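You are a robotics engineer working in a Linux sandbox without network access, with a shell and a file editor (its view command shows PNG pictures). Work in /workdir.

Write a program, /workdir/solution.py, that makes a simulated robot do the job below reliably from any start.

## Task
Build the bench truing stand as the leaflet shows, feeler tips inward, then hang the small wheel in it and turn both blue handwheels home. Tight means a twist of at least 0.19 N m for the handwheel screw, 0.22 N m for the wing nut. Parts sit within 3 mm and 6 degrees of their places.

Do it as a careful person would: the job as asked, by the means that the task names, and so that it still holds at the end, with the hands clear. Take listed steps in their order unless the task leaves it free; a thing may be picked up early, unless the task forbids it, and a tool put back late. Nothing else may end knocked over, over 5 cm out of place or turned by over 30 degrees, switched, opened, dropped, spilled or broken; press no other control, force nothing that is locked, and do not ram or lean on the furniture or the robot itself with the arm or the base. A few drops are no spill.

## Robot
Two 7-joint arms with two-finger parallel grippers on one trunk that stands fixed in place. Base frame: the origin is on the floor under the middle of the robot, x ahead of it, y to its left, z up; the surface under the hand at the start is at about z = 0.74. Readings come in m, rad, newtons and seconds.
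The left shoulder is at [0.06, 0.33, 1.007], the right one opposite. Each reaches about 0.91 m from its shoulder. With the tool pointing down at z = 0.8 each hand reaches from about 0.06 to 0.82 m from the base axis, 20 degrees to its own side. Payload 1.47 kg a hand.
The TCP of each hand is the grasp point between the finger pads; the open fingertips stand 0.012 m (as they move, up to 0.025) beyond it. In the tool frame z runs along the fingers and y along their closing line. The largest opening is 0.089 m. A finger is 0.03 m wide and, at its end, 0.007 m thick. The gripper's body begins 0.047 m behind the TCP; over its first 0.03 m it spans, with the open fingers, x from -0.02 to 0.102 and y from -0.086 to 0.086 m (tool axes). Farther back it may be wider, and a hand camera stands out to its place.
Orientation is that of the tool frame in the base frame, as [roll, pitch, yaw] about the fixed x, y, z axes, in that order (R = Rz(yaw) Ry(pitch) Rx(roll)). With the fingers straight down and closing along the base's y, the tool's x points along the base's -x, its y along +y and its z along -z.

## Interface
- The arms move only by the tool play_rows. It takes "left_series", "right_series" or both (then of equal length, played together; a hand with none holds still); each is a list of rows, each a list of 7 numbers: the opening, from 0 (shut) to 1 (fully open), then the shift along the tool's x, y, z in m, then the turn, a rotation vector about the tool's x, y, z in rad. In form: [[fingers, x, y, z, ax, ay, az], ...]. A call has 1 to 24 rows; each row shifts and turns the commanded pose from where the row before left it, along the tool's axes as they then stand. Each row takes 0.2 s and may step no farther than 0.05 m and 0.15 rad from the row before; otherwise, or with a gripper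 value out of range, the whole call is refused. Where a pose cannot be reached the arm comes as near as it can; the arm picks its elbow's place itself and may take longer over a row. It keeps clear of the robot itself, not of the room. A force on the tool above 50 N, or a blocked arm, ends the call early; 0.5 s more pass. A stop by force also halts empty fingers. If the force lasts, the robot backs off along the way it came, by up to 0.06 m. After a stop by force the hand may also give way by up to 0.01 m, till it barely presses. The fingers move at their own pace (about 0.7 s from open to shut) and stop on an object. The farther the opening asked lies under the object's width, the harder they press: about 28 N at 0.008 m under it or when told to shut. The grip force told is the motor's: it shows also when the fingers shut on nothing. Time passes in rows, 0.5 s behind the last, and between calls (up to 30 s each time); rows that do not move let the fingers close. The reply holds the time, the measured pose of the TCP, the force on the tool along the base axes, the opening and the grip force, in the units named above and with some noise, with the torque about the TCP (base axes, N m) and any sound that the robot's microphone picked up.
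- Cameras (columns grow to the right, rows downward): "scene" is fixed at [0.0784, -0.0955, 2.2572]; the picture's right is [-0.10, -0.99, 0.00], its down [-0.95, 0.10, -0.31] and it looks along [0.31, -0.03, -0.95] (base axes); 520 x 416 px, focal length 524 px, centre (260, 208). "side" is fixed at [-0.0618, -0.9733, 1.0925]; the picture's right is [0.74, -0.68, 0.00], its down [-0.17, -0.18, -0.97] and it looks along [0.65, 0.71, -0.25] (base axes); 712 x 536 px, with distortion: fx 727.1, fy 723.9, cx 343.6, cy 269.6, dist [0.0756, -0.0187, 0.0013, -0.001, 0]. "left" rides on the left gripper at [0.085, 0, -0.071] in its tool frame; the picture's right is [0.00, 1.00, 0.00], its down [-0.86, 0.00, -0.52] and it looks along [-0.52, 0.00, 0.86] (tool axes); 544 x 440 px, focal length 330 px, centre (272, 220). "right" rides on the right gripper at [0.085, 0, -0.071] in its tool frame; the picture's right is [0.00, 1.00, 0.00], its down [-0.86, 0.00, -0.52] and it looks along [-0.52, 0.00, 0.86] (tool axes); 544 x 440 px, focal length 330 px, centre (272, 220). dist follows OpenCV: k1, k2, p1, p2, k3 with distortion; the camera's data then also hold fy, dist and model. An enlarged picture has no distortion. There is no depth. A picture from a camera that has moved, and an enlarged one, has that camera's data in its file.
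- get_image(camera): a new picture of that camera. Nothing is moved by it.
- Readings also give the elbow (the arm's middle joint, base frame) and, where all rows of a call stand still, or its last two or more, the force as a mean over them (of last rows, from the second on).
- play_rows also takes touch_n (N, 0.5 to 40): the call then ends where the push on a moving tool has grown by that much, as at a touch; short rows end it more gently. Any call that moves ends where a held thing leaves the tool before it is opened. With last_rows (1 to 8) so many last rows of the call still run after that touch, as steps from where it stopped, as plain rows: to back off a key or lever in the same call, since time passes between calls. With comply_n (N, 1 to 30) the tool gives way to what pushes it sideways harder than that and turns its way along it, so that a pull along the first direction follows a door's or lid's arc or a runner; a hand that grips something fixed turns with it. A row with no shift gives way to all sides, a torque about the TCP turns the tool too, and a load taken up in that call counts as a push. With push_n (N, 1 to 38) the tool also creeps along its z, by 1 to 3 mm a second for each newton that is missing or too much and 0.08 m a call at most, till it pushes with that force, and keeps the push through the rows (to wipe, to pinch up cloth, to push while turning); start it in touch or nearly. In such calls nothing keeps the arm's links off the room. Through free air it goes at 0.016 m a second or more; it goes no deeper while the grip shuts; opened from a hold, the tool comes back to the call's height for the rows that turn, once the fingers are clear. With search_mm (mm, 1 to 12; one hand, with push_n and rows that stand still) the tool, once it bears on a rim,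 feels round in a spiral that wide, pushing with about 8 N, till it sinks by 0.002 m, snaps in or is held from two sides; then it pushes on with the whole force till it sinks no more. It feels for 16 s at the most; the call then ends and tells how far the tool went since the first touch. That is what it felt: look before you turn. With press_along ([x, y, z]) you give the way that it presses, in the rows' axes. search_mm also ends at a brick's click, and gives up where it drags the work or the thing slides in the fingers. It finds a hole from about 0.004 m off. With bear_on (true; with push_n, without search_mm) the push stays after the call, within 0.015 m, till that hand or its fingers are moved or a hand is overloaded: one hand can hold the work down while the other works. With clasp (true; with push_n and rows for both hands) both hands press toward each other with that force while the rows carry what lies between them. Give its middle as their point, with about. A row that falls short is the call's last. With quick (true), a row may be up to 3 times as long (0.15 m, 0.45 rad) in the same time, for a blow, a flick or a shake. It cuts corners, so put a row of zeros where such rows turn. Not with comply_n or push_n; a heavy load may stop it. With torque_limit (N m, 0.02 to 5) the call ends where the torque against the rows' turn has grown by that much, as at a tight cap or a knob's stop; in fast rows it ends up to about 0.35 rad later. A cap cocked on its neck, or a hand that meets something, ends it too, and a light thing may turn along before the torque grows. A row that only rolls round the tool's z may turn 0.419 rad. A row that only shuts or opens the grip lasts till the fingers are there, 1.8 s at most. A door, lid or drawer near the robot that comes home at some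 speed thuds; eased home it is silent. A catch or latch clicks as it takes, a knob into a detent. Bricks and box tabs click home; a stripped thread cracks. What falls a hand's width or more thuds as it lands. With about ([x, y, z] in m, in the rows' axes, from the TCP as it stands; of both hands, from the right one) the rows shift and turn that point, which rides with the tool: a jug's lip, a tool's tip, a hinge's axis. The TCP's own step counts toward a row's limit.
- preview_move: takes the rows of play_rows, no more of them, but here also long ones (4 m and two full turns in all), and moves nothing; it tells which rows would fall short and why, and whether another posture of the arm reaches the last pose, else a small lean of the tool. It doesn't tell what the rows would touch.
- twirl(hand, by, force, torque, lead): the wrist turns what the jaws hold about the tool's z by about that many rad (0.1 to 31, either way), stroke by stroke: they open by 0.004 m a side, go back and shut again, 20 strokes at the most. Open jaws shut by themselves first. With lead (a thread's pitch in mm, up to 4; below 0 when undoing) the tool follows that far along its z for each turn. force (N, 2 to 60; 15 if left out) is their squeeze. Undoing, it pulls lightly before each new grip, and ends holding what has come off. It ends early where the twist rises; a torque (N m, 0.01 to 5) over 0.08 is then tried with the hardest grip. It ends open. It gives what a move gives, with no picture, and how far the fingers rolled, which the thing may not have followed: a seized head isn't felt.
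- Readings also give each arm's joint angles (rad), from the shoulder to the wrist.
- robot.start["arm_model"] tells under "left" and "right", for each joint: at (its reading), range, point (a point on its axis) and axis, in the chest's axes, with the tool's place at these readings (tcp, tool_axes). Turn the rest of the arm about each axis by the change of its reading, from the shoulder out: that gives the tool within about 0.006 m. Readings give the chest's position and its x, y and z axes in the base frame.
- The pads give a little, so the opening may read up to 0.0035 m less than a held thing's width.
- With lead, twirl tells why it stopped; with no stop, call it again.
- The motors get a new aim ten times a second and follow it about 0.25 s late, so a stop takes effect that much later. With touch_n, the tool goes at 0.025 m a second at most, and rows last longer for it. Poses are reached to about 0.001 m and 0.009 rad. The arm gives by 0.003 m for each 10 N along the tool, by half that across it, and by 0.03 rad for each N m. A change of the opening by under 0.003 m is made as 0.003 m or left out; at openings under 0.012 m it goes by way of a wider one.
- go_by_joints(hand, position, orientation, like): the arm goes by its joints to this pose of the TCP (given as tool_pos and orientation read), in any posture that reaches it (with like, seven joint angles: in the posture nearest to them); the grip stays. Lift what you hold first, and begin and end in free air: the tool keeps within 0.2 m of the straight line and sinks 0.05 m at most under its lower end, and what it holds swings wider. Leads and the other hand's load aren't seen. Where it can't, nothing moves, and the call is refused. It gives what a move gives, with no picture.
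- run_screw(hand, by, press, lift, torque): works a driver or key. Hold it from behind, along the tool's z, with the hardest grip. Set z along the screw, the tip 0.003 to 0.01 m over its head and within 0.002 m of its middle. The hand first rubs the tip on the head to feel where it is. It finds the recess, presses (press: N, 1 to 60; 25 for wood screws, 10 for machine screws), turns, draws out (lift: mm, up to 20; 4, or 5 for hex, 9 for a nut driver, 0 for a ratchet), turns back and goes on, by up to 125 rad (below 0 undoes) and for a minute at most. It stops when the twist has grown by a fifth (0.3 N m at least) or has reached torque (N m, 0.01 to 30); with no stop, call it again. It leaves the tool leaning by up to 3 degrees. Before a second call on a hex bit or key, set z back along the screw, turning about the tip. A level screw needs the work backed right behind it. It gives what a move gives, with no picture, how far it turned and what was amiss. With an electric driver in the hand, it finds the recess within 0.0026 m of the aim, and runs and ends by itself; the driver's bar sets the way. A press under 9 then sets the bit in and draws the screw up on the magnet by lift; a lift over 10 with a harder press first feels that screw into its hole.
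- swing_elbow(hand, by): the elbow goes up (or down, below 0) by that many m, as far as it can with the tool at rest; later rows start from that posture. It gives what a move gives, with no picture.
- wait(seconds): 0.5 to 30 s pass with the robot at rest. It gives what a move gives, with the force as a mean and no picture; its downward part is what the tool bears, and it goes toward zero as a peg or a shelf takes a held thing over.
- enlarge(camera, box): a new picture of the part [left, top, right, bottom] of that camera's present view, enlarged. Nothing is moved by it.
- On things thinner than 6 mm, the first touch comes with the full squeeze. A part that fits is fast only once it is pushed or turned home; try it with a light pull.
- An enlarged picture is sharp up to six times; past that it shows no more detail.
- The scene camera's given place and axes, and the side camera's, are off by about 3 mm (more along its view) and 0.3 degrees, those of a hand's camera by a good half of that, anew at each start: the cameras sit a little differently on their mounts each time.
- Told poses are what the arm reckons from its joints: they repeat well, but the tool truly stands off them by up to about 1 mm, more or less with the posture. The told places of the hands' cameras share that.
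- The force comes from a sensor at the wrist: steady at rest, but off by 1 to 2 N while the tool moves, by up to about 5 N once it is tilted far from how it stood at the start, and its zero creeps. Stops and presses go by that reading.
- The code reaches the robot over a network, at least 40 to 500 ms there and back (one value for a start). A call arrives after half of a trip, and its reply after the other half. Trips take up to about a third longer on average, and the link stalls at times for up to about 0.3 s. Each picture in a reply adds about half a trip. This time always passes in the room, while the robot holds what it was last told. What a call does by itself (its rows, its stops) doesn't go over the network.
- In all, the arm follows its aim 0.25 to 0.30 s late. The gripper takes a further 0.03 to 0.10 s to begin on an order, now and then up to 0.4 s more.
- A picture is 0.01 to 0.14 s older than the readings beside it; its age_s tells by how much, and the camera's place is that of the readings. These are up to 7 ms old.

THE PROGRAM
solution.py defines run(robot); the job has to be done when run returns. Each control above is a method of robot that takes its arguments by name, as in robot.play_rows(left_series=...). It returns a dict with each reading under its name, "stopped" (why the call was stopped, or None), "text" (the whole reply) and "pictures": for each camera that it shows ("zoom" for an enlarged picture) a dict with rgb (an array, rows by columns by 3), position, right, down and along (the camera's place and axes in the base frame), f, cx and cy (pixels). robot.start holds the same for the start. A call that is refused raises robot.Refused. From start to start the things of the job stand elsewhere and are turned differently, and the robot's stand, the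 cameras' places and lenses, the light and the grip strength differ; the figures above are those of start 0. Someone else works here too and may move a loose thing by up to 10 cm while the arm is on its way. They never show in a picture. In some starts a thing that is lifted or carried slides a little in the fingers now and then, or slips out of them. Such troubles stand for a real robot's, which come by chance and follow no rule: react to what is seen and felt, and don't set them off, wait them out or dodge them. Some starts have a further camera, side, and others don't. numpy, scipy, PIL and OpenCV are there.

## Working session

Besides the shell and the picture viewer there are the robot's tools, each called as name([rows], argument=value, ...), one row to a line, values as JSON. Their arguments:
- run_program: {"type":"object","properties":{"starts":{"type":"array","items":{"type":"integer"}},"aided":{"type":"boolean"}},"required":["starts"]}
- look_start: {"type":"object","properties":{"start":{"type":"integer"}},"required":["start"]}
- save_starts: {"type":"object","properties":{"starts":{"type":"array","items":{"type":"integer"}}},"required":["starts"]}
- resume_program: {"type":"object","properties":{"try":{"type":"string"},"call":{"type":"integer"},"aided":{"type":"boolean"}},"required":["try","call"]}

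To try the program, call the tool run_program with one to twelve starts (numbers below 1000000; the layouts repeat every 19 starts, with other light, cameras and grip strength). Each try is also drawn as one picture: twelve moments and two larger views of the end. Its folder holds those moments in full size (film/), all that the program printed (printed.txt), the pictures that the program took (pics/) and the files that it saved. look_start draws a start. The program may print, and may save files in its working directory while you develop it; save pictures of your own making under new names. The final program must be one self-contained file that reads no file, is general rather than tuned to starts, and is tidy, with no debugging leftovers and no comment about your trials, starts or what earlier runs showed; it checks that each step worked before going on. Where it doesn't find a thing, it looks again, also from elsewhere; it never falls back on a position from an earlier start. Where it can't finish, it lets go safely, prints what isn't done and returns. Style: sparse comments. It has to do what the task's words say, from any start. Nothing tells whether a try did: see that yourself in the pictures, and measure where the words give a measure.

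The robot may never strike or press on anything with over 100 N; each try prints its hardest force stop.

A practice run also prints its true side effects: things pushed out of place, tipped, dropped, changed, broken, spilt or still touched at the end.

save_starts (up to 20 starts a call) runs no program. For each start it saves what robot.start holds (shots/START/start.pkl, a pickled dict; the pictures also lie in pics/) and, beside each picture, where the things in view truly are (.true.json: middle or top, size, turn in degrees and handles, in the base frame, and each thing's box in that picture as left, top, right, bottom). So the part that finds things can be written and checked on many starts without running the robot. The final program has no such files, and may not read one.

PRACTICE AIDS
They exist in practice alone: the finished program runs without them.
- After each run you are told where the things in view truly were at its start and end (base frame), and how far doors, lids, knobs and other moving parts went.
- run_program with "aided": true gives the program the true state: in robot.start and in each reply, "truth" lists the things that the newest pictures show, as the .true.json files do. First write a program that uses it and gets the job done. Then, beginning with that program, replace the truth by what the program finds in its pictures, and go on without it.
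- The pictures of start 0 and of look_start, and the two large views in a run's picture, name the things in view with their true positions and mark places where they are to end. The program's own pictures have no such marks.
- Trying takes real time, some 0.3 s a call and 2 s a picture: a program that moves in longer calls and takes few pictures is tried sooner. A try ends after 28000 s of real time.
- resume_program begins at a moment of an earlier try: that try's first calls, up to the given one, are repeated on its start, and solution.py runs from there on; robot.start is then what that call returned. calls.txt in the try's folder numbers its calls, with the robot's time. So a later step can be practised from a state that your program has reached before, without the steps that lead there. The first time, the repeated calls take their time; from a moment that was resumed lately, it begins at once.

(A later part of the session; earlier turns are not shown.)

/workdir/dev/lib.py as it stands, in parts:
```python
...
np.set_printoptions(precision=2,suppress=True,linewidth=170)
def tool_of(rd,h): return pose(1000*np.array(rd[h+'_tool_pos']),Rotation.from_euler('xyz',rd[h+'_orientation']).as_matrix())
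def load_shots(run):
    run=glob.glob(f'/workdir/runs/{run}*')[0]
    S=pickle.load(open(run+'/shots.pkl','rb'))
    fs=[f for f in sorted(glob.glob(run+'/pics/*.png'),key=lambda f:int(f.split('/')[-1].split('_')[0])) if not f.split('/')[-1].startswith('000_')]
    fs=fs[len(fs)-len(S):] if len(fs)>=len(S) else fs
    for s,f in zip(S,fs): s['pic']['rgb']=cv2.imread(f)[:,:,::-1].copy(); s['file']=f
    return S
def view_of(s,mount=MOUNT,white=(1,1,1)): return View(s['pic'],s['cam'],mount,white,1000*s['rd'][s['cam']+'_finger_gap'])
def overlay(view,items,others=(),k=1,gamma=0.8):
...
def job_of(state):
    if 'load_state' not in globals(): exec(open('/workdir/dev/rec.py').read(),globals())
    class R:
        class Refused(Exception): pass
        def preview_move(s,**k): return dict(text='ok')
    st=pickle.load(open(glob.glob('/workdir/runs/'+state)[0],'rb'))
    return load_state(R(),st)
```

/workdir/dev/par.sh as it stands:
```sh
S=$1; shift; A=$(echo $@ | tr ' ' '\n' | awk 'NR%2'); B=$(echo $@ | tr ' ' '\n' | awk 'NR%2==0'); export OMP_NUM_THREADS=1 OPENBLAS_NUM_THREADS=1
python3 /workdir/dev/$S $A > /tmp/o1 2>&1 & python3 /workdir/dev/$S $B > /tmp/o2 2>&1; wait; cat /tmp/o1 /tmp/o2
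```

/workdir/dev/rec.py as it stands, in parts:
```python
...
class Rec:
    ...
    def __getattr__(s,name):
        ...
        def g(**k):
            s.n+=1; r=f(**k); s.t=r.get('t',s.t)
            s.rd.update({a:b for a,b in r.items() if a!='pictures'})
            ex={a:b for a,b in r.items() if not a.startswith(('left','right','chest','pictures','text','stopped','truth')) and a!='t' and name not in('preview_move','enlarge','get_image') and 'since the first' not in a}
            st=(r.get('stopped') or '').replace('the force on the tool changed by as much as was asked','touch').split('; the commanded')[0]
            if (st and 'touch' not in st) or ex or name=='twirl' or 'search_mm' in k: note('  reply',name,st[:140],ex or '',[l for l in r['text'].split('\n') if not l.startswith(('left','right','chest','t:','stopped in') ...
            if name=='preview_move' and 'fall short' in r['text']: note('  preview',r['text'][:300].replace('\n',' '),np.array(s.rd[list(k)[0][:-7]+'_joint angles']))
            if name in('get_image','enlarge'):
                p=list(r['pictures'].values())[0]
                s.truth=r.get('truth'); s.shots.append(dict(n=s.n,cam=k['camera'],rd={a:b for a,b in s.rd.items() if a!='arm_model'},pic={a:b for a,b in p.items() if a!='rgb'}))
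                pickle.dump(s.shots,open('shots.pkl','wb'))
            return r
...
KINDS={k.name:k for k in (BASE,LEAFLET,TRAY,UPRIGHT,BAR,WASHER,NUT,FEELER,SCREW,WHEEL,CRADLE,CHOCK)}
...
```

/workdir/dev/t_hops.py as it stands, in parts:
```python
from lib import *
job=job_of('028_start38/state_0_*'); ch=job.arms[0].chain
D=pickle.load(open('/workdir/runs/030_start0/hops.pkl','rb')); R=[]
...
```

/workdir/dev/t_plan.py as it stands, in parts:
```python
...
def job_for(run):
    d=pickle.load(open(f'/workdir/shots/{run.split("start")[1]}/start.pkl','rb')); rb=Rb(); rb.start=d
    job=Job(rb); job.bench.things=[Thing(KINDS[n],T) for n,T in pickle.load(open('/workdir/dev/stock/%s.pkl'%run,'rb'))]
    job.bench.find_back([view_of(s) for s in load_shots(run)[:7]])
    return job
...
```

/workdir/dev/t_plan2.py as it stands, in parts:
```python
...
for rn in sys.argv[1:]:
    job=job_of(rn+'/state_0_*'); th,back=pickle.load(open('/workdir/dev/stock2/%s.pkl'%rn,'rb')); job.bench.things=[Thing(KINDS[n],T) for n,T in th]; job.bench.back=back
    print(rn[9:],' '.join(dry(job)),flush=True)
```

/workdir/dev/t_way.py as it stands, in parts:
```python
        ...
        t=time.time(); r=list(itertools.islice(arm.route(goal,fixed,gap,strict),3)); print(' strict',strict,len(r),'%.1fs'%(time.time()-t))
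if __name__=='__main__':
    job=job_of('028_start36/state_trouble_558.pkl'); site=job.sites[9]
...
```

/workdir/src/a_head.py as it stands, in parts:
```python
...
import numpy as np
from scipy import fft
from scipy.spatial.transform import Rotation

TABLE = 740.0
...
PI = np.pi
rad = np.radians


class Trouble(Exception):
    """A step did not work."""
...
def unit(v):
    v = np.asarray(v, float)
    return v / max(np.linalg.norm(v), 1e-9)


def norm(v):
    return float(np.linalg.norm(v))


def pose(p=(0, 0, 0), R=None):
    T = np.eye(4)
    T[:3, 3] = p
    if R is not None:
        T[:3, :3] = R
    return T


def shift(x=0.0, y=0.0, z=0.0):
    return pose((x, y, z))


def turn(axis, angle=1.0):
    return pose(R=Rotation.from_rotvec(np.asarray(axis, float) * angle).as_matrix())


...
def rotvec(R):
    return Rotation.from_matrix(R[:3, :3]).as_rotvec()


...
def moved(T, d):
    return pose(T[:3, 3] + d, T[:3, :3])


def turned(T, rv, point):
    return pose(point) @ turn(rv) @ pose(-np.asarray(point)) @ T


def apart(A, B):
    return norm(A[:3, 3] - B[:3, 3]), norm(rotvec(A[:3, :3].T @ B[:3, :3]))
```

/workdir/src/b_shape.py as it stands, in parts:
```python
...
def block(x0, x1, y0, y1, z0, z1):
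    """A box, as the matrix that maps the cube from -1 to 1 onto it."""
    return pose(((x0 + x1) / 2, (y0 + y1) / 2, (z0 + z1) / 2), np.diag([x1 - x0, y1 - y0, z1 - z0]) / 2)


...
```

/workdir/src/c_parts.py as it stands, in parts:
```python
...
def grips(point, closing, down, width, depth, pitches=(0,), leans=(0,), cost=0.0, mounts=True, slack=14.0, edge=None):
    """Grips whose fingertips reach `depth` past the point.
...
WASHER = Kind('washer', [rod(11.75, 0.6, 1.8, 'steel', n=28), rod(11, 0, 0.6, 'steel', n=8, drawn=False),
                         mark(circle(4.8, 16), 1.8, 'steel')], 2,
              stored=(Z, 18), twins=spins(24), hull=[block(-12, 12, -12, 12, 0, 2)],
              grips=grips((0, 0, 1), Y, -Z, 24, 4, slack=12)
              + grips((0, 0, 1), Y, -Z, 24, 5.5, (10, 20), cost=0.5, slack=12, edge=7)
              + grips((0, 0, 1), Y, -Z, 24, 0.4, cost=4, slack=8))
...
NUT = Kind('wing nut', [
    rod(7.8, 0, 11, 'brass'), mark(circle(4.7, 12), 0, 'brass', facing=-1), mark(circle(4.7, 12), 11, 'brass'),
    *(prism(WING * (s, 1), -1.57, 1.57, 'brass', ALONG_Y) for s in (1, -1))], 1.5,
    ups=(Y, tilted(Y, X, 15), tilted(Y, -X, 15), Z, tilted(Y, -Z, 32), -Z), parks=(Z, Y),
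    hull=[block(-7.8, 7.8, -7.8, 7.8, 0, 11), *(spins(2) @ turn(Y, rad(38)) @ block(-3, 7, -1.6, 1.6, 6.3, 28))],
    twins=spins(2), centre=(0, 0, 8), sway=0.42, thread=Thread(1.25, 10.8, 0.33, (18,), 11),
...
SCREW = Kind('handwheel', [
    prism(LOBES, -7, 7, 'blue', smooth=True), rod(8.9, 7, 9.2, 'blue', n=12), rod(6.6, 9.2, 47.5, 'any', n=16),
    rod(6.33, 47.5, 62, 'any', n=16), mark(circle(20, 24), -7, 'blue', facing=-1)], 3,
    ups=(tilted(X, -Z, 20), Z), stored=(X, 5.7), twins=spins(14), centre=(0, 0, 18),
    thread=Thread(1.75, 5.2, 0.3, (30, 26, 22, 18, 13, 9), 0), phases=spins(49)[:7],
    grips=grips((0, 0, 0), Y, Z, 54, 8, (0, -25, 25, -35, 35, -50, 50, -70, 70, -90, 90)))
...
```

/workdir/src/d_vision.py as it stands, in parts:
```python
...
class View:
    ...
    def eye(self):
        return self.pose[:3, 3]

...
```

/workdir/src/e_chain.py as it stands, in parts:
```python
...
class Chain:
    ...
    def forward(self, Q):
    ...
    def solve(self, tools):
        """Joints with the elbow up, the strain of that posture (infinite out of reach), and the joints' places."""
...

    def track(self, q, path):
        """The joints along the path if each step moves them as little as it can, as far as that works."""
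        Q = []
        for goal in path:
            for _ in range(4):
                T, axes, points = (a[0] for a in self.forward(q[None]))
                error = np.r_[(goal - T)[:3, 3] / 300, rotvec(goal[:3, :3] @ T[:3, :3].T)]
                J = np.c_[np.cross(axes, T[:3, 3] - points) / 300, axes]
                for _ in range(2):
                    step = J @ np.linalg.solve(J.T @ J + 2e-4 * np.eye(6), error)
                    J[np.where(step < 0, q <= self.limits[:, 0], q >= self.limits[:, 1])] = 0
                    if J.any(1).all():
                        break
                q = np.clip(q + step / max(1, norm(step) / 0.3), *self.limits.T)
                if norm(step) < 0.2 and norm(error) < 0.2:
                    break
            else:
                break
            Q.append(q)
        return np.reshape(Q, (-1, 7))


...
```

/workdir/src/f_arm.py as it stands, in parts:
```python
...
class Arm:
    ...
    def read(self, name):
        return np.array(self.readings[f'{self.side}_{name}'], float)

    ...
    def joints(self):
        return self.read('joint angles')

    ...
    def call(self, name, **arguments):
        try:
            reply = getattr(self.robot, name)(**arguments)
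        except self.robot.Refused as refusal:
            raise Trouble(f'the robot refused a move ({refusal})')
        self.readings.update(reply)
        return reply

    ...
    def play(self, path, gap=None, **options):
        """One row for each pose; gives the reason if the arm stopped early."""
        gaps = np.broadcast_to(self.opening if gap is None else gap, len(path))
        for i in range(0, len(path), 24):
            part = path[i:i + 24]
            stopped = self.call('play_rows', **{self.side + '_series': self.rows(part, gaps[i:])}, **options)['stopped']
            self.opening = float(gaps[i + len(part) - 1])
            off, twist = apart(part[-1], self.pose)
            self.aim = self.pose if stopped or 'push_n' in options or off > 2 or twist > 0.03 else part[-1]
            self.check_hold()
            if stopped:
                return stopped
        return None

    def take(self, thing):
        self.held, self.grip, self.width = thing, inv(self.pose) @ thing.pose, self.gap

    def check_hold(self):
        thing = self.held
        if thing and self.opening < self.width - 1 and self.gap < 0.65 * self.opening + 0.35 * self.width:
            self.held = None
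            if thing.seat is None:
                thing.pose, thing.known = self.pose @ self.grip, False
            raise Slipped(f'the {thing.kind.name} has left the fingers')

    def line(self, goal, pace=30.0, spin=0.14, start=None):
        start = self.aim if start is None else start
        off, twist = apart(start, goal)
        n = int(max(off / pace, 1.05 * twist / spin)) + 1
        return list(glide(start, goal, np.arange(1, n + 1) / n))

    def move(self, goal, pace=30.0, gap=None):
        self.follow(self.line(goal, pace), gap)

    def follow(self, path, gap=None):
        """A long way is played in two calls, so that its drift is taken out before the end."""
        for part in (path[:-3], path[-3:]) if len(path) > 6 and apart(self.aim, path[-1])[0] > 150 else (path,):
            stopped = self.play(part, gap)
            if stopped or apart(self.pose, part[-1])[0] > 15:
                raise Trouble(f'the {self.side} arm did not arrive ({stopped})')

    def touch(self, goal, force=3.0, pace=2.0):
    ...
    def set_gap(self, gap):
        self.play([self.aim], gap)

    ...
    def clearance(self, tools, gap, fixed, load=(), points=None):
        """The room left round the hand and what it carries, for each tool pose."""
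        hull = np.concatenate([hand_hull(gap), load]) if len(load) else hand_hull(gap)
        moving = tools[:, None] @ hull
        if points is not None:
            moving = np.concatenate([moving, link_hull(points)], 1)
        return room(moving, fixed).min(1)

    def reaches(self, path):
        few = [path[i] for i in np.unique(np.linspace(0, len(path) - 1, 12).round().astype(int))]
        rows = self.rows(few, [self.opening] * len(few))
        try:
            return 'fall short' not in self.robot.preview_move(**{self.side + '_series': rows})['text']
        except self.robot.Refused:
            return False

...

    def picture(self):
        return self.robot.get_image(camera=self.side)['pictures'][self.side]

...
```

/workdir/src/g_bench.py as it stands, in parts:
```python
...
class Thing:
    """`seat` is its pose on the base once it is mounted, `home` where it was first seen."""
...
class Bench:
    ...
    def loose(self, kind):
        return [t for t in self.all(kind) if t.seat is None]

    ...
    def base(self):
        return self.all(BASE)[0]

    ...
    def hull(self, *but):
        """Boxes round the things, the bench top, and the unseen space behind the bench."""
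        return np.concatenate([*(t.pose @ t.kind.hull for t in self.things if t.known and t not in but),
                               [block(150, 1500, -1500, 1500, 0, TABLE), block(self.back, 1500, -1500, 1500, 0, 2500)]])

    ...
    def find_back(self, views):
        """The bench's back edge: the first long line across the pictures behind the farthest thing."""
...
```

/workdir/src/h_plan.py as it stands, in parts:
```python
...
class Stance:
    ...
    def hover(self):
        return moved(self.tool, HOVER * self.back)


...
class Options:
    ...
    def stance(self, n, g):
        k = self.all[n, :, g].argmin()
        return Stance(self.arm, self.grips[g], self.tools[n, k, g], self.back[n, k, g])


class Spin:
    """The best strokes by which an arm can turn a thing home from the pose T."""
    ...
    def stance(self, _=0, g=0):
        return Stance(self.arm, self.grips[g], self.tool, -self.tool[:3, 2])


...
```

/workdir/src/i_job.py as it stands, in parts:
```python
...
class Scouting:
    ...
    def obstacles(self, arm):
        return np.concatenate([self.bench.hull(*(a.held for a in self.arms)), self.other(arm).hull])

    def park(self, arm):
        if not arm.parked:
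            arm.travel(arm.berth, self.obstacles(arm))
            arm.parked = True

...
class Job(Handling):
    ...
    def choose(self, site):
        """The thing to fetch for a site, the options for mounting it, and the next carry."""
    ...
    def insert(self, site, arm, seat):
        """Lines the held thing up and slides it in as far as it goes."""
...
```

```bash
cd /workdir; cp -r src dev/src_bak_028; python3 - <<'EOF'
import re
s=open('src/e_chain.py').read()
a=s.index('    def track(self')
s=s[:a].rstrip()+'''


def glide(A, B, shares):
    """Poses on the straight way from A to B."""
    s = np.asarray(shares, float)[:, None]
    T = np.tile(np.eye(4), (len(s), 1, 1))
    T[:, :3, :3] = Rotation.from_rotvec(s * rotvec(B[:3, :3] @ A[:3, :3].T)).as_matrix() @ A[:3, :3]
    T[:, :3, 3] = A[:3, 3] + s * (B[:3, 3] - A[:3, 3])
    return T


def cheapest_way(cost):
    """The nodes on the cheapest way from node 0 to node 1, or None."""
    before = dijkstra(np.where(np.isfinite(cost), cost, 0), indices=0, return_predecessors=True)[1]
    way = [1]
    while way[0] > 0:
        way.insert(0, before[way[0]])
    return way if way[0] == 0 else None
'''
open('src/e_chain.py','w').write(s)
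s=open('src/a_head.py').read()
s=s.replace("from scipy import fft\n","from scipy import fft\nfrom scipy.sparse.csgraph import dijkstra\n").replace("rad = np.radians\n","rad = np.radians\ndice = np.random.default_rng(1)\n")
open('src/a_head.py','w').write(s)
s=open('src/f_arm.py').read()
a=s.index('    def reaches(self'); b=s.index('    def picture(self')
s=s[:a]+'''    def exits(self, T, count):
        """Poses that lead away from T: straight up, straight back, and up with the wrist tipped toward the shoulder."""
        inward = unit((self.chain.shoulder - T[:3, 3]) * (1, 1, 0))
        exits = [moved(T, far * way) for way in (Z, -T[:3, 2]) for far in (30, 60, 110, 170, 250)]
        for far in np.geomspace(30, 350, count):
            tipped = turned(T, np.cross(Z, inward) * dice.uniform(-0.2, 1) * far / 350, T[:3, 3])
            exits.append(moved(tipped, far * unit(Z + 0.4 * inward + dice.normal(0, 0.5, 3))))
        return exits

    def route(self, goal, fixed, count):
        """Postures that lead to the goal by free, straight moves of the joints, or None."""
        load = self.grip @ self.held.kind.hull if self.held else ()
        lane = [pose((340, y, 1120), self.berth[:3, :3]) for y in range(-450, 451, 150)]
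        Q, strain, _ = self.chain.solve(np.array([goal, *self.exits(self.aim, count), *self.exits(goal, count), *lane]))
        if not np.isfinite(strain[0]):
            raise Trouble(f'the {self.side} arm does not reach so far')
        Q[-len(lane):, 6] = (self.joints[6] + Q[0, 6]) / 2
        Q = np.vstack([self.joints, np.clip(Q[np.isfinite(strain)], *self.chain.limits.T)])
        ends, _, points = self.chain.forward(Q[:2])
        given = self.clearance(ends, self.gap, fixed, load, points) - 1.5

        def risk(Q):
            tools, _, points = self.chain.forward(Q)
            far = np.linalg.norm((tools[:, None, :3, 3] - ends[:, :3, 3]) * (1, 1, 0.2), axis=2)
            wanted = np.minimum((given + 0.15 * np.maximum(far - 20, 0)).min(1), 38)
            free = self.clearance(tools, self.gap, fixed, load, points)
            return np.where(free < np.minimum(wanted, 5), np.inf, 3 * np.maximum(wanted + 2, 1) / np.maximum(free + 2, 1)).clip(3) - 3

        risks = risk(Q)
        Q, risks = Q[risks < 20], risks[risks < 20]
        cost = 0.7 + np.linalg.norm((Q[:, None] - Q) * (1, 1, 1, 1, 0.6, 0.6, 0.3), axis=2)
        bound, tested, best = np.maximum(risks[:, None], risks), np.zeros(cost.shape, bool), None
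        for attempt in range(600):
            way = cheapest_way(cost + bound + 1e3 * (~tested & (attempt > 60 and best is not None)))
            if way is None:
                break
            for i, j in zip(way, way[1:]):
                if not tested[i, j]:
                    steps = int(np.abs(Q[j] - Q[i]) @ (60, 70, 30, 55, 30, 40, 16)) + 4
                    bound[i, j], tested[i, j] = risk(np.linspace(Q[i], Q[j], steps)).max(), True
                    if np.isinf(bound[i, j]):
                        break
            else:
                if way == best:
                    break
                best = way
        return None if best is None else Q[best]

    def hop(self, goal, joints):
        stopped = self.call('go_by_joints', hand=self.side, position=((goal[:3, 3] - self.bias) / 1000).tolist(),
                            orientation=Rotation.from_matrix(goal[:3, :3]).as_euler('xyz').tolist(),
                            like=joints.tolist())['stopped']
        self.arrive(goal, stopped)
        if stopped or apart(self.pose, goal)[0] > 15:
            raise Trouble(f'the {self.side} arm did not arrive ({stopped})')

    def travel(self, goal, fixed, gap=None):
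        """Goes round the fixed boxes to the goal, in hops that bow but little."""
        if gap is not None and gap < self.opening - 1:
            self.set_gap(gap)
        if max(apart(self.aim, goal)) > 0.01:
            Q = self.route(goal, fixed, 20)
            Q = self.route(goal, fixed, 90) if Q is None else Q
            if Q is None:
                raise Trouble(f'the {self.side} arm finds no free way')
            postures = []
            for a, b in zip(Q, Q[1:]):
                p = self.chain.forward(np.linspace(a, b, 9))[0][:, :3, 3]
                bow = np.linalg.norm(p - np.linspace(p[0], p[-1], 9), axis=1).max()
                postures += list(np.linspace(a, b, int(np.sqrt(bow / 45)) + 2)[1:])
            for T, q in zip([*self.chain.forward(np.array(postures))[0][:-1], goal], postures):
                self.hop(T, q)
        if gap is not None and gap > self.opening + 1:
            self.set_gap(gap)

'''+s[b:]
s=s.replace('''            off, twist = apart(part[-1], self.pose)
            self.aim = self.pose if stopped or 'push_n' in options or off > 2 or twist > 0.03 else part[-1]
            self.check_hold()
''','''            self.arrive(part[-1], stopped or 'push_n' in options)
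''').replace('''    def check_hold(self):
        thing = self.held
''','''    def arrive(self, goal, gave_way):
        """Notes where the arm now aims, and checks that it still holds what it held."""
        thing, (off, twist) = self.held, apart(goal, self.pose)
        self.aim = self.pose if gave_way or off > 2 or twist > 0.03 else goal
''')
s=s.replace('''    def line(self, goal, pace=30.0, spin=0.14, start=None):
        start = self.aim if start is None else start
        off, twist = apart(start, goal)
        n = int(max(off / pace, 1.05 * twist / spin)) + 1
        return list(glide(start, goal, np.arange(1, n + 1) / n))

    def move(self, goal, pace=30.0, gap=None):
        self.follow(self.line(goal, pace), gap)

    def follow(self, path, gap=None):
        """A long way is played in two calls, so that its drift is taken out before the end."""
        for part in (path[:-3], path[-3:]) if len(path) > 6 and apart(self.aim, path[-1])[0] > 150 else (path,):
            stopped = self.play(part, gap)
            if stopped or apart(self.pose, part[-1])[0] > 15:
                raise Trouble(f'the {self.side} arm did not arrive ({stopped})')
''','''    def line(self, goal, pace=30.0, spin=0.14):
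        off, twist = apart(self.aim, goal)
        n = int(max(off / pace, twist / spin)) + 1
        return list(glide(self.aim, goal, np.arange(1, n + 1) / n))

    def move(self, goal, pace=30.0, gap=None):
        self.confirm(goal, self.play(self.line(goal, pace), gap))

    def confirm(self, goal, stopped):
        if stopped or apart(self.pose, goal)[0] > 15:
            raise Trouble(f'the {self.side} arm did not arrive ({stopped})')
''').replace('''        self.arrive(goal, stopped)
        if stopped or apart(self.pose, goal)[0] > 15:
            raise Trouble(f'the {self.side} arm did not arrive ({stopped})')
''','''        self.arrive(goal, stopped)
        self.confirm(goal, stopped)
''')
open('src/f_arm.py','w').write(s)
EOF
grep -n "check_hold\|follow(\|glide(\|\.track(" src/*; ls dev/stock dev/stock2 | head -40
```

```text
src/e_chain.py:62:def glide(A, B, shares):
src/f_arm.py:104:        return list(glide(self.aim, goal, np.arange(1, n + 1) / n))
dev/stock:
007_start0.pkl
007_start1.pkl
007_start2.pkl
007_start3.pkl
008_start10.pkl
008_start11.pkl
008_start12.pkl
008_start13.pkl
008_start4.pkl
008_start5.pkl
008_start6.pkl
008_start7.pkl
008_start8.pkl
008_start9.pkl

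dev/stock2:
025_start14.pkl
025_start15.pkl
025_start16.pkl
025_start17.pkl
025_start18.pkl
025_start19.pkl
025_start25.pkl
025_start31.pkl
```

```bash
cd /workdir; python3 - <<'EOF'
s=open('src/f_arm.py').read()
a=s.index('        bound, tested, best ='); b=s.index('    def hop(self')
s=s[:a]+'''        bound, tested = cost + np.maximum(risks[:, None], risks), np.full(cost.shape, np.inf)
        fresh = np.ones(cost.shape, bool)
        for attempt in range(600):
            way = cheapest_way(bound)
            legs = [leg for leg in zip(way, way[1:]) if fresh[leg]]
            if not legs or attempt > 80 and cheapest_way(tested):
                break
            i, j = leg = legs[-(attempt % 2)]
            steps = int(np.abs(Q[j] - Q[i]) @ (60, 70, 30, 55, 30, 40, 16)) + 4
            fresh[leg], tested[leg] = False, cost[leg] + risk(np.linspace(Q[i], Q[j], steps)).max()
            bound[leg] = tested[leg]
        return Q[cheapest_way(tested)]

'''+s[b:]
s=s.replace('''straight moves of the joints, or None."""''','''straight moves of the joints; none if it finds no way."""''').replace('''            Q = self.route(goal, fixed, 90) if Q is None else Q
            if Q is None:
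''','''            Q = Q if len(Q) else self.route(goal, fixed, 90)
            if not len(Q):
''').replace('''            return np.where(free < np.minimum(wanted, 5), np.inf, 3 * np.maximum(wanted + 2, 1) / np.maximum(free + 2, 1)).clip(3) - 3
''','''            tight = np.maximum(wanted - free, 0) / (np.abs(free) + 2)
            return np.where(free < np.minimum(wanted, 5), np.inf, 3 * tight)
''')
open('src/f_arm.py','w').write(s)
s=open('src/e_chain.py').read()
s=s.replace("from node 0 to node 1, or None.","from node 0 to node 1; none if there is no way.").replace("return way if way[0] == 0 else None","return way if way[0] == 0 else []")
open('src/e_chain.py','w').write(s)
s=open('src/g_bench.py').read()
s=s.replace('''        """Boxes round the things, the bench top, and the unseen space behind the bench."""
        return np.concatenate([*(t.pose @ t.kind.hull for t in self.things if t.known and t not in but),
                               [block(150, 1500, -1500, 1500, 0, TABLE), block(self.back, 1500, -1500, 1500, 0, 2500)]])''','''        """Boxes round the things, the trunk, the bench top, and the unseen space behind the bench."""
        return np.concatenate([*(t.pose @ t.kind.hull for t in self.things if t.known and t not in but),
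                               [block(-300, 130, -420, 420, 0, 1070), block(150, 1500, -1500, 1500, 0, TABLE),
                                block(self.back, 1500, -1500, 1500, 0, 2500)]])''')
open('src/g_bench.py','w').write(s)
EOF
cat > dev/t_trav.py <<'EOF'
from lib import *
exec(open('/workdir/dev/rec.py').read(),globals())
def setpose(arm,T,q=None,gap=None):
    if q is None: q=arm.chain.solve(T[None])[0][0]
    s=arm.side; arm.readings.update({s+'_tool_pos':(T[:3,3]-arm.bias)/1000,s+'_orientation':Rotation.from_matrix(T[:3,:3]).as_euler('xyz'),s+'_joint angles':q}); arm.aim=T
    if gap is not None: arm.readings[s+'_finger_gap']=gap/1000; arm.opening=gap
ST=[]
def rig(job):
    for arm in job.arms:
        def hop(T,q,arm=arm):
            Q=np.linspace(arm.joints,q,40); tools,_,pts=arm.chain.forward(Q); load=arm.grip@arm.held.kind.hull if arm.held else ()
            ST[-1]['free'].append(arm.clearance(tools,arm.gap,job.obstacles(arm),load,pts)); ST[-1]['t']+=1+1.1*np.abs(q-arm.joints).max(); ST[-1]['hops']+=1; setpose(arm,T,q)
        def travel(goal,fixed,gap=None,arm=arm,f=arm.travel):
            ST.append(dict(free=[],t=0,hops=0)); t0=time.time()
            try: f(goal,fixed,gap)
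            finally: ST[-1]['cpu']=time.time()-t0
        arm.hop=hop; arm.travel=travel; arm.set_gap=lambda g,arm=arm:setpose(arm,arm.aim,arm.joints,g)
def dry(job):
    B=job.bench; out=[]; rig(job)
    def go(arm,T,gap=None,tag=''):
        try: job.go(arm,T,gap)
        except Trouble as e: out.append('FAIL(%s %s)'%(tag,e)); setpose(arm,T,gap=gap)
    for k,site in enumerate(job.sites):
        if site.done: continue
        goal=B.base.pose@site.seat; kind=site.kind; o=kind.name[:2]+':'; st=None
        if not B.loose(kind): out.append('none'); continue
        for _ in range(4):
            try: th,E,(take,put,place)=job.choose(site)
            except Trouble as e: o+='NOPLAN'; th=B.loose(kind)[0]; break
            arm=take.arm; g=kind.grips.index(take.grip); o+=arm.side[0].upper()+str(g); G=take.grip
            go(arm,take.hover,G.width+G.slack,'take%d'%k); setpose(arm,take.tool,gap=G.width); arm.take(th); setpose(arm,moved(take.tool,kind.lift*Z))
            if put is None: st=E[job.arms.index(arm)].stance(0,g); break
            go(arm,moved(put.tool,kind.lift*Z),None,'put%d'%k); arm.held=None; th.pose=place; setpose(arm,put.hover,gap=G.width+G.slack)
        if st:
            go(arm,moved(st.tool,(site.entry+9)*B.base.pose[:3,:3]@site.axis),None,'mount%d'%k); arm.held=None; setpose(arm,st.hover,gap=G.width+G.slack)
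        th.seat=site.seat@(shift(0,0,-11) if kind is NUT else shift(0,0,-5) if kind is WASHER else np.eye(4)); th.pose=B.base.pose@th.seat
        if kind is SCREW:
            sp=min((Spin(a,kind,goal,B.hull(th)) for a in job.arms),key=lambda s:s.least); o+='s%.0f'%sp.least
            go(sp.arm,sp.stance().hover,68,'spin%d'%k); setpose(sp.arm,sp.stance().hover@turn(Z,dice.random()*sp.stroke))
        out.append(o)
    for arm in job.arms:
        try: job.park(arm)
        except Trouble: out.append('FAIL(park)')
    return out
def jobs(args):
    for rn in args:
        if rn.startswith('00'):
            job=job_of('028_start38/state_0_*'); job.bench.things=[Thing(KINDS[n],T) for n,T in pickle.load(open('/workdir/dev/stock/%s.pkl'%rn,'rb'))]; job.bench.find_back([view_of(s) for s in load_shots(rn)[:7]])
        elif '/' in rn: job=job_of(rn+'*')
        else:
            job=job_of(rn+'/state_0_*')
            if rn.startswith('025'): th,back=pickle.load(open('/workdir/dev/stock2/%s.pkl'%rn,'rb')); job.bench.things=[Thing(KINDS[n],T) for n,T in th]; job.bench.back=back
        yield rn,job
if __name__=='__main__':
  for rn,job in jobs(sys.argv[1:]):
    ST.clear(); out=dry(job); S=[s for s in ST if s['free']]
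    inner=[np.concatenate(s['free']) for s in S]; dips=sorted((f.min()-min(f[0],f[-1],20),f.min()) for f in inner)[:2]
    print(rn[9:],' '.join(out),'| n %d hops %d t %.0f cpu %.0f max %.1f'%(len(S),sum(s['hops'] for s in S),sum(s['t'] for s in S),sum(s['cpu'] for s in S),max(s['cpu'] for s in S)),np.array(dips).round().tolist(),flush=True)
EOF
cd dev; time bash par.sh t_trav.py 028_start36/state_trouble_558 028_start44/state_trouble_391 028_start38/state_11 028_start34
```

```text
36/state_trouble_558 fe:R4 fe:R0L4 wh:L3 ha:L15s1 ha:L19s2 | n 18 hops 40 t 69 cpu 35 max 31.0 [[-0.0, 3.0], [-0.0, 1.0]]
38/state_11 wh:L4 ha:L15s2 ha:R19s1 | n 11 hops 21 t 41 cpu 5 max 2.7 [[-7.0, 8.0], [-1.0, 15.0]]
44/state_trouble_391 wi:R3R0 fe:R4 fe:R4 wh:L3 ha:L19s6 ha:L19s0 | n 20 hops 44 t 77 cpu 4 max 1.0 [[-1.0, 6.0], [-1.0, 2.0]]
34 up:L3 up:R4 ga:R0 wa:R2L2 wa:R2 wa:R0 wi:R3L0 wi:R66R3L0 wi:R3L0 fe:R4 fe:R4 wh:L3 ha:L15s1 ha:R15s1 | n 53 hops 117 t 214 cpu 22 max 5.0 [[-13.0, 7.0], [-4.0, 9.0]]
real	0m44.859s
user	1m17.909s
sys	0m2.870s
```

```bash
cd /workdir/dev; time bash par.sh t_trav.py $(cd stock; ls | sed 's/.pkl//') 028_start36 028_start37 028_start38 028_start44 025_start14 025_start16 025_start31 025_start25
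```

```text
0 up:L3 up:R4 ga:R9 wa:R2 wa:R4 wa:R1 wi:R29R0 wi:R28R0 wi:R3L0 fe:R4 fe:R4 wh:L8 ha:L15s2 ha:R19s1 | n 43 hops 96 t 180 cpu 39 max 9.9 [[-7.0, 13.0], [-4.0, 14.0]]
2 up:L3 up:R4 ga:R1 wa:L4 wa:R2 wa:R1 wi:R3L0 wi:L3L0 wi:R3R0 fe:R4 fe:R4 wh:L3 ha:L16s1 ha:L19s1 | n 45 hops 104 t 196 cpu 44 max 16.9 [[-3.0, 9.0], [-3.0, 5.0]]
10 up:L3 up:R4 ga:R0 wa:R5 wa:R2 wa:R0 wi:R29L0 wi:R28R0 wi:R28L0 fe:R4 fe:R4 wh:L3 ha:L15s1 ha:R19s1 | n 45 hops 102 t 195 cpu 32 max 8.1 [[-4.0, 11.0], [-3.0, 12.0]]
12 up:L3 up:R4 ga:R0 wa:R5 wa:R2 wa:R0 wi:R56R3L0 wi:R28R0 wi:R3R0 fe:R4 fe:R4 wh:L3 ha:L19s1 ha:R14s1 | n 45 hops 98 t 195 cpu 42 max 8.9 [[-14.0, 6.0], [-10.0, 8.0]]
4 up:L3 up:R4 ga:R1 wa:L5 wa:R2 wa:R0 wi:L41R3L0 wi:R2R3L0 wi:R28L0 fe:L5 fe:R0L4 wh:L3 ha:L15s1 ha:L19s2 | n 57 hops 137 t 263 cpu 54 max 29.0 [[-14.0, 6.0], [-1.0, 7.0]]
6 up:R4 up:L3 ga:R0 wa:R2 wa:R5L5 wa:R1 wi:R29L0 wi:R50R3R0 wi:R3R0 fe:R4 fe:R4 wh:L3 ha:L19s6 ha:L19s0 | n 51 hops 110 t 204 cpu 11 max 1.4 [[-7.0, 13.0], [-2.0, 17.0]]
8 up:L1 up:R4 ga:R23 wa:R4 wa:R1 wa:R0 wi:R49R29R0 wi:R28L0 wi:R29L0 fe:R4 fe:R5 wh:L3 ha:L16s1 ha:R19s1 | n 47 hops 113 t 214 cpu 36 max 5.7 [[-14.0, 6.0], [-13.0, 7.0]]
36 up:L1 up:R4 ga:R0 wa:L5 wa:R2 wa:R1 wi:R20R3L0 wi:R3L0 wi:R3R0 fe:R4 fe:R0L4 wh:L3 ha:L15s1 ha:L19s2 | n 51 hops 116 t 226 cpu 38 max 21.3 [[-10.0, 7.0], [-3.0, 5.0]]
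38 up:L3 up:R4 ga:R0 wa:R2 wa:R4 wa:R0 wi:R29R0 wi:R28R0 wi:R3L0 fe:R4 fe:R4 wh:L3 ha:L15s2 ha:R19s1 | n 43 hops 100 t 181 cpu 35 max 13.1 [[-15.0, 5.0], [-6.0, 14.0]]
14 up:L1 up:R4 ga:R13 wa:R1 wa:R1 wa:R0 wi:R49R3L0 wi:R21R29L0 wi:R3L0 fe:R4 fe:R0L4 wh:L3 ha:L14s1 ha:R14s1 | n 53 hops 129 t 242 cpu 36 max 6.6 [[-4.0, 5.0], [-2.0, 7.0]]
31 up:L3 up:R4 ga:R0 wa:R5 wa:R2 wa:R0 wi:R56R3L0 wi:R28R0 wi:R3R0 fe:R4 fe:R4 wh:L3 ha:L19s1 ha:R14s1 | n 45 hops 102 t 200 cpu 36 max 7.4 [[-14.0, 6.0], [-14.0, 6.0]]
1 up:L1 up:R4 ga:R9 wa:R3 wa:R0 wa:R1 wi:R3L0 wi:R3L0 wi:R3L0 fe:R4 fe:R2L4 wh:L3 ha:L11s1 ha:L19s2 | n 49 hops 115 t 216 cpu 42 max 20.9 [[-3.0, 6.0], [-2.0, 18.0]]
3 up:L5 up:R4 ga:R0 wa:R2 wa:R0 wa:R0 wi:R30L3R0 wi:R29L0 wi:R29L0 fe:R4 fe:R4 wh:L3 ha:L11s1 ha:R12s1 | n 49 hops 119 t 224 cpu 34 max 5.2 [[-12.0, 7.0], [-12.0, 8.0]]
11 up:L3 up:R4 ga:R14R0 wa:R4 wa:R0 wa:R1 wi:R3R0 wi:R3L0 wi:R29R0 fe:R4 fe:R0L4 wh:L3 ha:L14s1 ha:R14s1 | n 47 hops 106 t 206 cpu 28 max 7.2 [[-7.0, 6.0], [-7.0, 13.0]]
13 up:L3 up:R4 ga:R0 wa:R2 wa:R2 wa:R1 wi:R3R0 wi:R29L0 wi:R29R0 fe:R4 fe:R4 wh:L3 ha:L16s2 ha:R14s1 | n 43 hops 97 t 187 cpu 14 max 2.2 [[-4.0, 16.0], [-4.0, 5.0]]
5 up:L3 up:R4 ga:R1 wa:R0 wa:R1 wa:R1 wi:R29R0 wi:R29L0 wi:R29L0 fe:R4 fe:R4 wh:L3 ha:L12s1 ha:R16s1 | n 45 hops 98 t 197 cpu 14 max 1.9 [[-13.0, 7.0], [-3.0, 6.0]]
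7 up:L3 up:R4 ga:R0 wa:R2 wa:R0 wa:R0 wi:R2L3R0 wi:R66L3L0 wi:R29L0 fe:R4 fe:R4 wh:L3 ha:R19s1 ha:R15s1 | n 53 hops 128 t 240 cpu 42 max 8.0 [[-14.0, 5.0], [-14.0, 6.0]]
9 up:R4 up:L3 ga:R0 wa:R1 wa:R1 wa:R4 wi:L28L0 wi:R30L3L0 wi:R29L0 fe:R4 fe:R4 wh:L3 ha:L19s2 ha:L15s1 | n 51 hops 113 t 211 cpu 14 max 3.2 [[-3.0, 6.0], [-1.0, -2.0]]
37 up:L1 up:R4 ga:R0 wa:R0 wa:R0 wa:R0 wi:R3R0 wi:R3L0 wi:R3L0 fe:L5 fe:R0L4 wh:L3 ha:L14s1 ha:L19s1 | n 47 hops 120 t 225 cpu 42 max 20.1 [[-11.0, 9.0], [-9.0, 6.0]]
44 up:R4 up:L3 ga:R0 wa:R2 wa:R5L5 wa:R1 wi:R29L0 wi:R3R0 wi:R3L0 fe:R4 fe:R4 wh:L3 ha:L19s6 ha:L19s0 | n 51 hops 108 t 194 cpu 9 max 1.1 [[-2.0, 17.0], [-1.0, -32.0]]
16 up:L3 up:R4 ga:R0 wa:R4 wa:R2 wa:R0 wi:R64R29R0 wi:R29L0 wi:R50R3L0 fe:R4 fe:R4 wh:L3 ha:L15s1 ha:R11s1 | n 49 hops 115 t 218 cpu 47 max 7.5 [[-15.0, 5.0], [-11.0, 9.0]]
25 up:R4 up:L3 ga:R0 wa:R2 wa:R5L5 wa:R0 wi:R29L0 wi:R50R3R0 wi:R3R0 fe:R4 fe:R4 wh:L3 ha:L19s6 ha:L19s0 | n 51 hops 110 t 199 cpu 10 max 1.1 [[-13.0, 7.0], [-1.0, 0.0]]
real	8m47.034s
user	15m9.453s
sys	0m10.916s
```

```bash
cd /workdir; ls runs/028_start37/ov_05[2-5]*; ./mm 3 0.8 028_start37/ov_0525* 028_start37/ov_0544* 028_start37/ov_0547* 028_start37/ov_0555*
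```

```text
runs/028_start37/ov_0525_relocate.png
runs/028_start37/ov_0544_setdown.png
runs/028_start37/ov_0547_relocate.png
runs/028_start37/ov_0547_searched.png
runs/028_start37/ov_0555_seek.png
['ov_0525_relocate.png', 'ov_0544_setdown.png', 'ov_0547_relocate.png', 'ov_0547_searched.png', 'ov_0555_seek.png']
```

View /tmp/m.png

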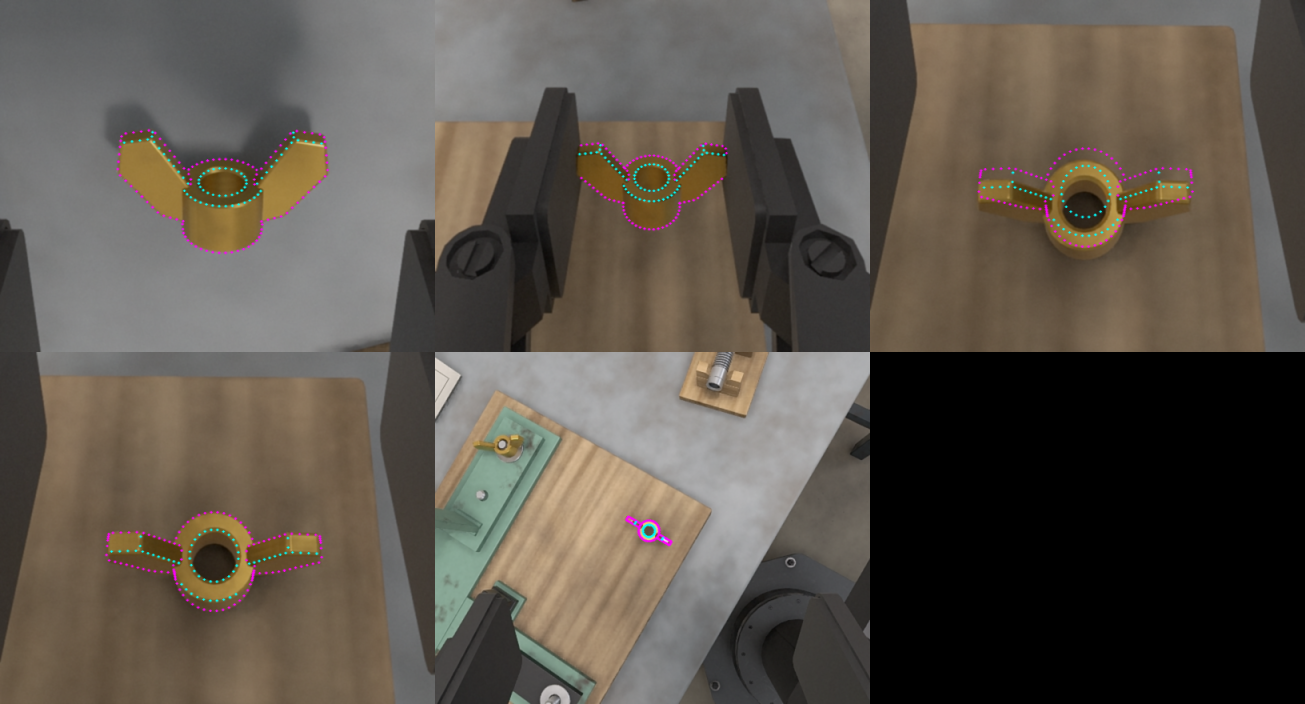

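```bash
cd /workdir; ./lg 028:36 210 350 130; echo; ./lg 028:37 187 520 130
```

```text
210 stand 0.58 (0.4 0.1 -0.1) -0.14; mounted 0.76 0.53 (-1.8 0.4 2.5) 0.41 ERR (-2.1 0.3 2.3); === site 6; plan wing nut right 20 False; 
215 relocate wing nut 0.47 (-0.6 -0.4 -0) 0.12 ERR (-4.2 2.6 -0.2); 
223 floor (-0.1 -0.2 -3.2) (-0.7 -0.2 2.2); 
224 gripped wing nut 40.00 (0.3 0 -2.2) (-1.8 -0.4 4.3); 
227 row 9 (right hand): the held thing left the tool  ; TROUBLE the wing nut has left the fingers; === site trouble; 
230 seek wing nut (559 -166 848) (); 
233 seek wing nut (559 -166 848) (); 
234 elbow (0.1 -0 0.5 2.2 -0.5 0.7 0.3); 
237 seek wing nut (559 -166 848) (); 
244 seek wing nut (559 -166 848) [(((576 -233 751)), ((-0 -0 1)))]; plan wing nut right 0 False; 
245 elbow (-0.1 0.2 1.1 2.2 -1.8 0.4 1.3); 
252 relocate wing nut 0.50 (0.1 -2.8 0) 0.51 ERR (-0.3 -1.2 -0.2); 
261 gripped wing nut 4.00 (-0.2 -0.1 -0.3) (-0.4 -0.6 0.2); 
266 held 0.26 0.21 (-0.7 0.2 -0) (0 -0 0.2); 
269 set down True (12.6 12.7 12.7 12.8) (-0.3 -0.4 0.1) (-0.1 -0.4 0.5) ERR (-0 -0.2 -0.3); 
272 relocate wing nut 0.46 (-0.1 -0.1 0) 1.25 ERR (0 -0.1 -0.3); plan wing nut left 0 True; 
273 elbow (0.6 0.6 0.5 1.6 -0.3 1 -0.4); 
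280 relocate wing nut 0.58 (0.4 1 0) 0.79 ERR (0.4 0.8 -0.3); 
289 gripped wing nut 4.00 (-0.1 0.3 -0.3) (0.6 0.1 0); 
291 elbow (0.9 -0.1 -0.5 2.6 -0.1 0.7 -1); unwind (0.9 -0.1 -0.5 2.6 -0.1 0.7 -1); 
299 held 0.34 0.33 (-0.6 -0.1 -0) (0 -0.1 -0.1); stand 0.50 (0.2 1 -0.1) 0.27; aim (-0.1 1.5 0.1) ERR (0.3 0.2 -0.9) B (0.5 0.1 0.9); 
306 started (-0.5 -0.1 -3.5) (-0.6 0.9 2.5) 0.04; 
350 === site 7; plan wing nut right 3 False; 


187 stand 0.67 (-0.1 -0.1 -0.5) 0.13; mounted 0.76 0.40 (1.1 -0.3 2.5) 1.05 ERR (1.7 0.9 1.9); === site 6; plan wing nut right 3 False; 
191 relocate wing nut 0.42 (0.7 0.1 0) 0.11 ERR (-0.3 -0.1 -0.1); 
201 floor (0.2 -0.5 -2.6) (0.7 0.3 0.5); 
202 gripped wing nut 39.80 (0.5 -0.7 -1.4) (-0.1 0.2 4.3); 
204 elbow (0.4 0 -0.5 2.6 0 0.5 -2.1); 
209 held 0.53 0.52 (0.7 -0.2 0) (0 -0.1 0.1); 
212 set down True (4.1 4.2 4.2 4.3) (0.9 0.6 -1.2) (1.8 0 0.5) ERR (0.6 3.8 -2.8); 
215 relocate wing nut 0.18 (0.6 1.2 0) 0.20 ERR (0.5 -1.6 -0.7); searched 0.38 (0.9 3.5 -0) ERR (0.8 0.7 -0.7); 
222 seek wing nut (346 -76 770) [(((344 -73 770)), ((-0 -0 1)))]; plan wing nut right 0 True; 
226 elbow (-0.1 -0.6 -0.3 2.1 -0.2 1.6 0.4); 
230 relocate wing nut 0.53 (2 0.8 0) 0.50 ERR (0.5 0.5 -0.7); 
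236 gripped wing nut 3.90 (-0.5 -0.3 0) (0.7 0.5 -0.1); 
239 row 4 (right hand): the held thing left the tool  ; TROUBLE the wing nut has left the fingers; === site trouble; 
243 seek wing nut (354 -50 858) [(((353 -49 767)), ((-0 0.8 -0.5)))]; plan wing nut right 40 False; 
247 relocate wing nut 0.50 (1.1 -0.7 -0) 1.22 ERR (2.8 0.3 2.2); 
254 gripped wing nut 11.30 (0.8 -0.1 -0.4) (1.2 0 0); 
255 row 4 (right hand): the held thing left the tool  ; TROUBLE the wing nut has left the fingers; === site trouble; 
260 seek wing nut (354 -49 797) (); 
263 seek wing nut (354 -49 797) [(((351 -52 767)), ((-0.3 1 0)))]; plan wing nut right 3 False; 
264 elbow (0.4 -0.3 0.5 2.4 -0 0.7 0); 
267 relocate wing nut 0.53 (-0.1 -0.1 0) 0.84 ERR (2.5 1.1 -0.6); 
277 floor (0.5 -0 -2.1) (0.8 0.5 0.3); 
278 gripped wing nut 39.80 (0.6 0.3 -0.8) (0.2 0.9 4.5); 
283 held 0.56 0.56 (-0.1 -0.1 0) (0.1 -0.2 -0); 
286 set down True (3 3.9 4.9 6.3) (-0.4 0.2 -1.6) (1.6 0.2 -0.3) ERR (0.7 2.1 -2.2); 
289 relocate wing nut 0.28 (1.3 1.4 0) 1.29 ERR (2.2 -0.5 -0.7); searched 0.42 (-0 3.4 -0) ERR (0.9 1.6 -0.7); plan wing nut right 0 True; 
293 relocate wing nut 0.54 (-0.3 -0.2 0) 1.01 ERR (0.6 1.4 -0.7); 
300 gripped wing nut 3.90 (-1.1 -0.1 -1.1) (1.1 0.5 -0.4); 
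306 held 0.20 0.13 (-1.2 -0.3 -0) (-0 -0 -0.3); stand 0.56 (1.5 -1.5 -0.5) 0.21; aim (0.8 -0.5 0) ERR (1.4 -0.1 -1.3) B (2.7 -0.4 0.5); 
313 started (-2 1.6 -4) (-3.6 0.9 2.6) 0.03; 
358 === site 7; plan wing nut right 3 False; unwind (0.8 1 0.3 0.9 -0.2 1.3 -1.1); 
366 relocate wing nut 0.50 (-1 1.2 -0) 0.28 ERR (2.3 -1.4 -0.2); 
370 floor (0.1 -0.3 -3) (0.8 0.7 -0.1); 
371 gripped wing nut 39.80 (0.5 -0.1 -1.4) (0.2 1.1 2.3); 
377 held 0.57 0.57 (-0.7 -0.1 0) (0 -0.1 0); 
380 set down True (6.7 6.7 6.7 6.7) (0.5 0.2 -1) (1 1.2 0.3) ERR (-0.4 0.4 -2.8); 
383 relocate wing nut 0.63 (4 -2.2 -0) 0.18 ERR (1.5 -0 -0.7); plan wing nut left 0 True; 
384 elbow (0 0.7 0.2 1.8 0.6 1.6 -2.6); 
391 relocate wing nut 0.57 (-2.7 0.9 0) 0.11 ERR (-1.1 0.9 -0.6); 
395 gripped wing nut 3.90 (-0.1 -0.1 -0.3) (0 -0.3 0.8); 
398 row 14 (left hand): the held thing left the tool  ; TROUBLE the wing nut has left the fingers; === site trouble; 
406 seek wing nut (432 -78 803) [(((413 -101 767)), ((0.3 1 0)))]; plan wing nut left 3 False; 
410 elbow (-0.2 -0.5 -0.2 2.1 -0.1 1.6 0.4); 
414 relocate wing nut 0.61 (-2.5 -0 -0) 0.92 ERR (-1 0.4 -0.6); 
423 floor (0 -0.3 -3) (0.5 0.1 1.3); 
424 gripped wing nut 39.40 (-0.4 0.1 -1.3) (-0.5 0.6 5.2); 
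425 row 4 (left hand): the held thing left the tool  ; TROUBLE the wing nut has left the fingers; === site trouble; 
432 seek wing nut (410 -101 797) (); 
435 seek wing nut (410 -101 797) (); 
436 elbow (0.1 -0.4 0.6 2.5 -0.1 0.7 0); 
439 seek wing nut (410 -101 797) (); 
442 unwind (-0.2 -0.6 -0.2 2.1 -0.1 1.6 0.3); 
449 seek wing nut (410 -101 797) [(((413 -155 751)), ((-0 0 1)))]; plan wing nut left 0 True; 
450 elbow (0.4 -0.4 0.6 2.6 -1.4 0.1 1.1); 
454 relocate wing nut 0.51 (0 0.4 0) 0.15 ERR (-2 0.1 -0.2); 
463 gripped wing nut 3.90 (-0.1 0.2 -1) (0.3 -0.5 1.1); 
467 held 0.25 0.24 (-0.1 0.4 -0) (-0 -0 0.5); stand 0.61 (-4.6 -1.2 -0.3) -0.15; aim (-4.9 -0.8 0.1) ERR (-0.9 -2 -1.1) B (-1.5 -1.4 0.7); 
474 started (1.4 1.5 -3.2) (3.1 -0.6 3) 0.05; 
518 === site 8; plan wing nut right 3 False; 
```

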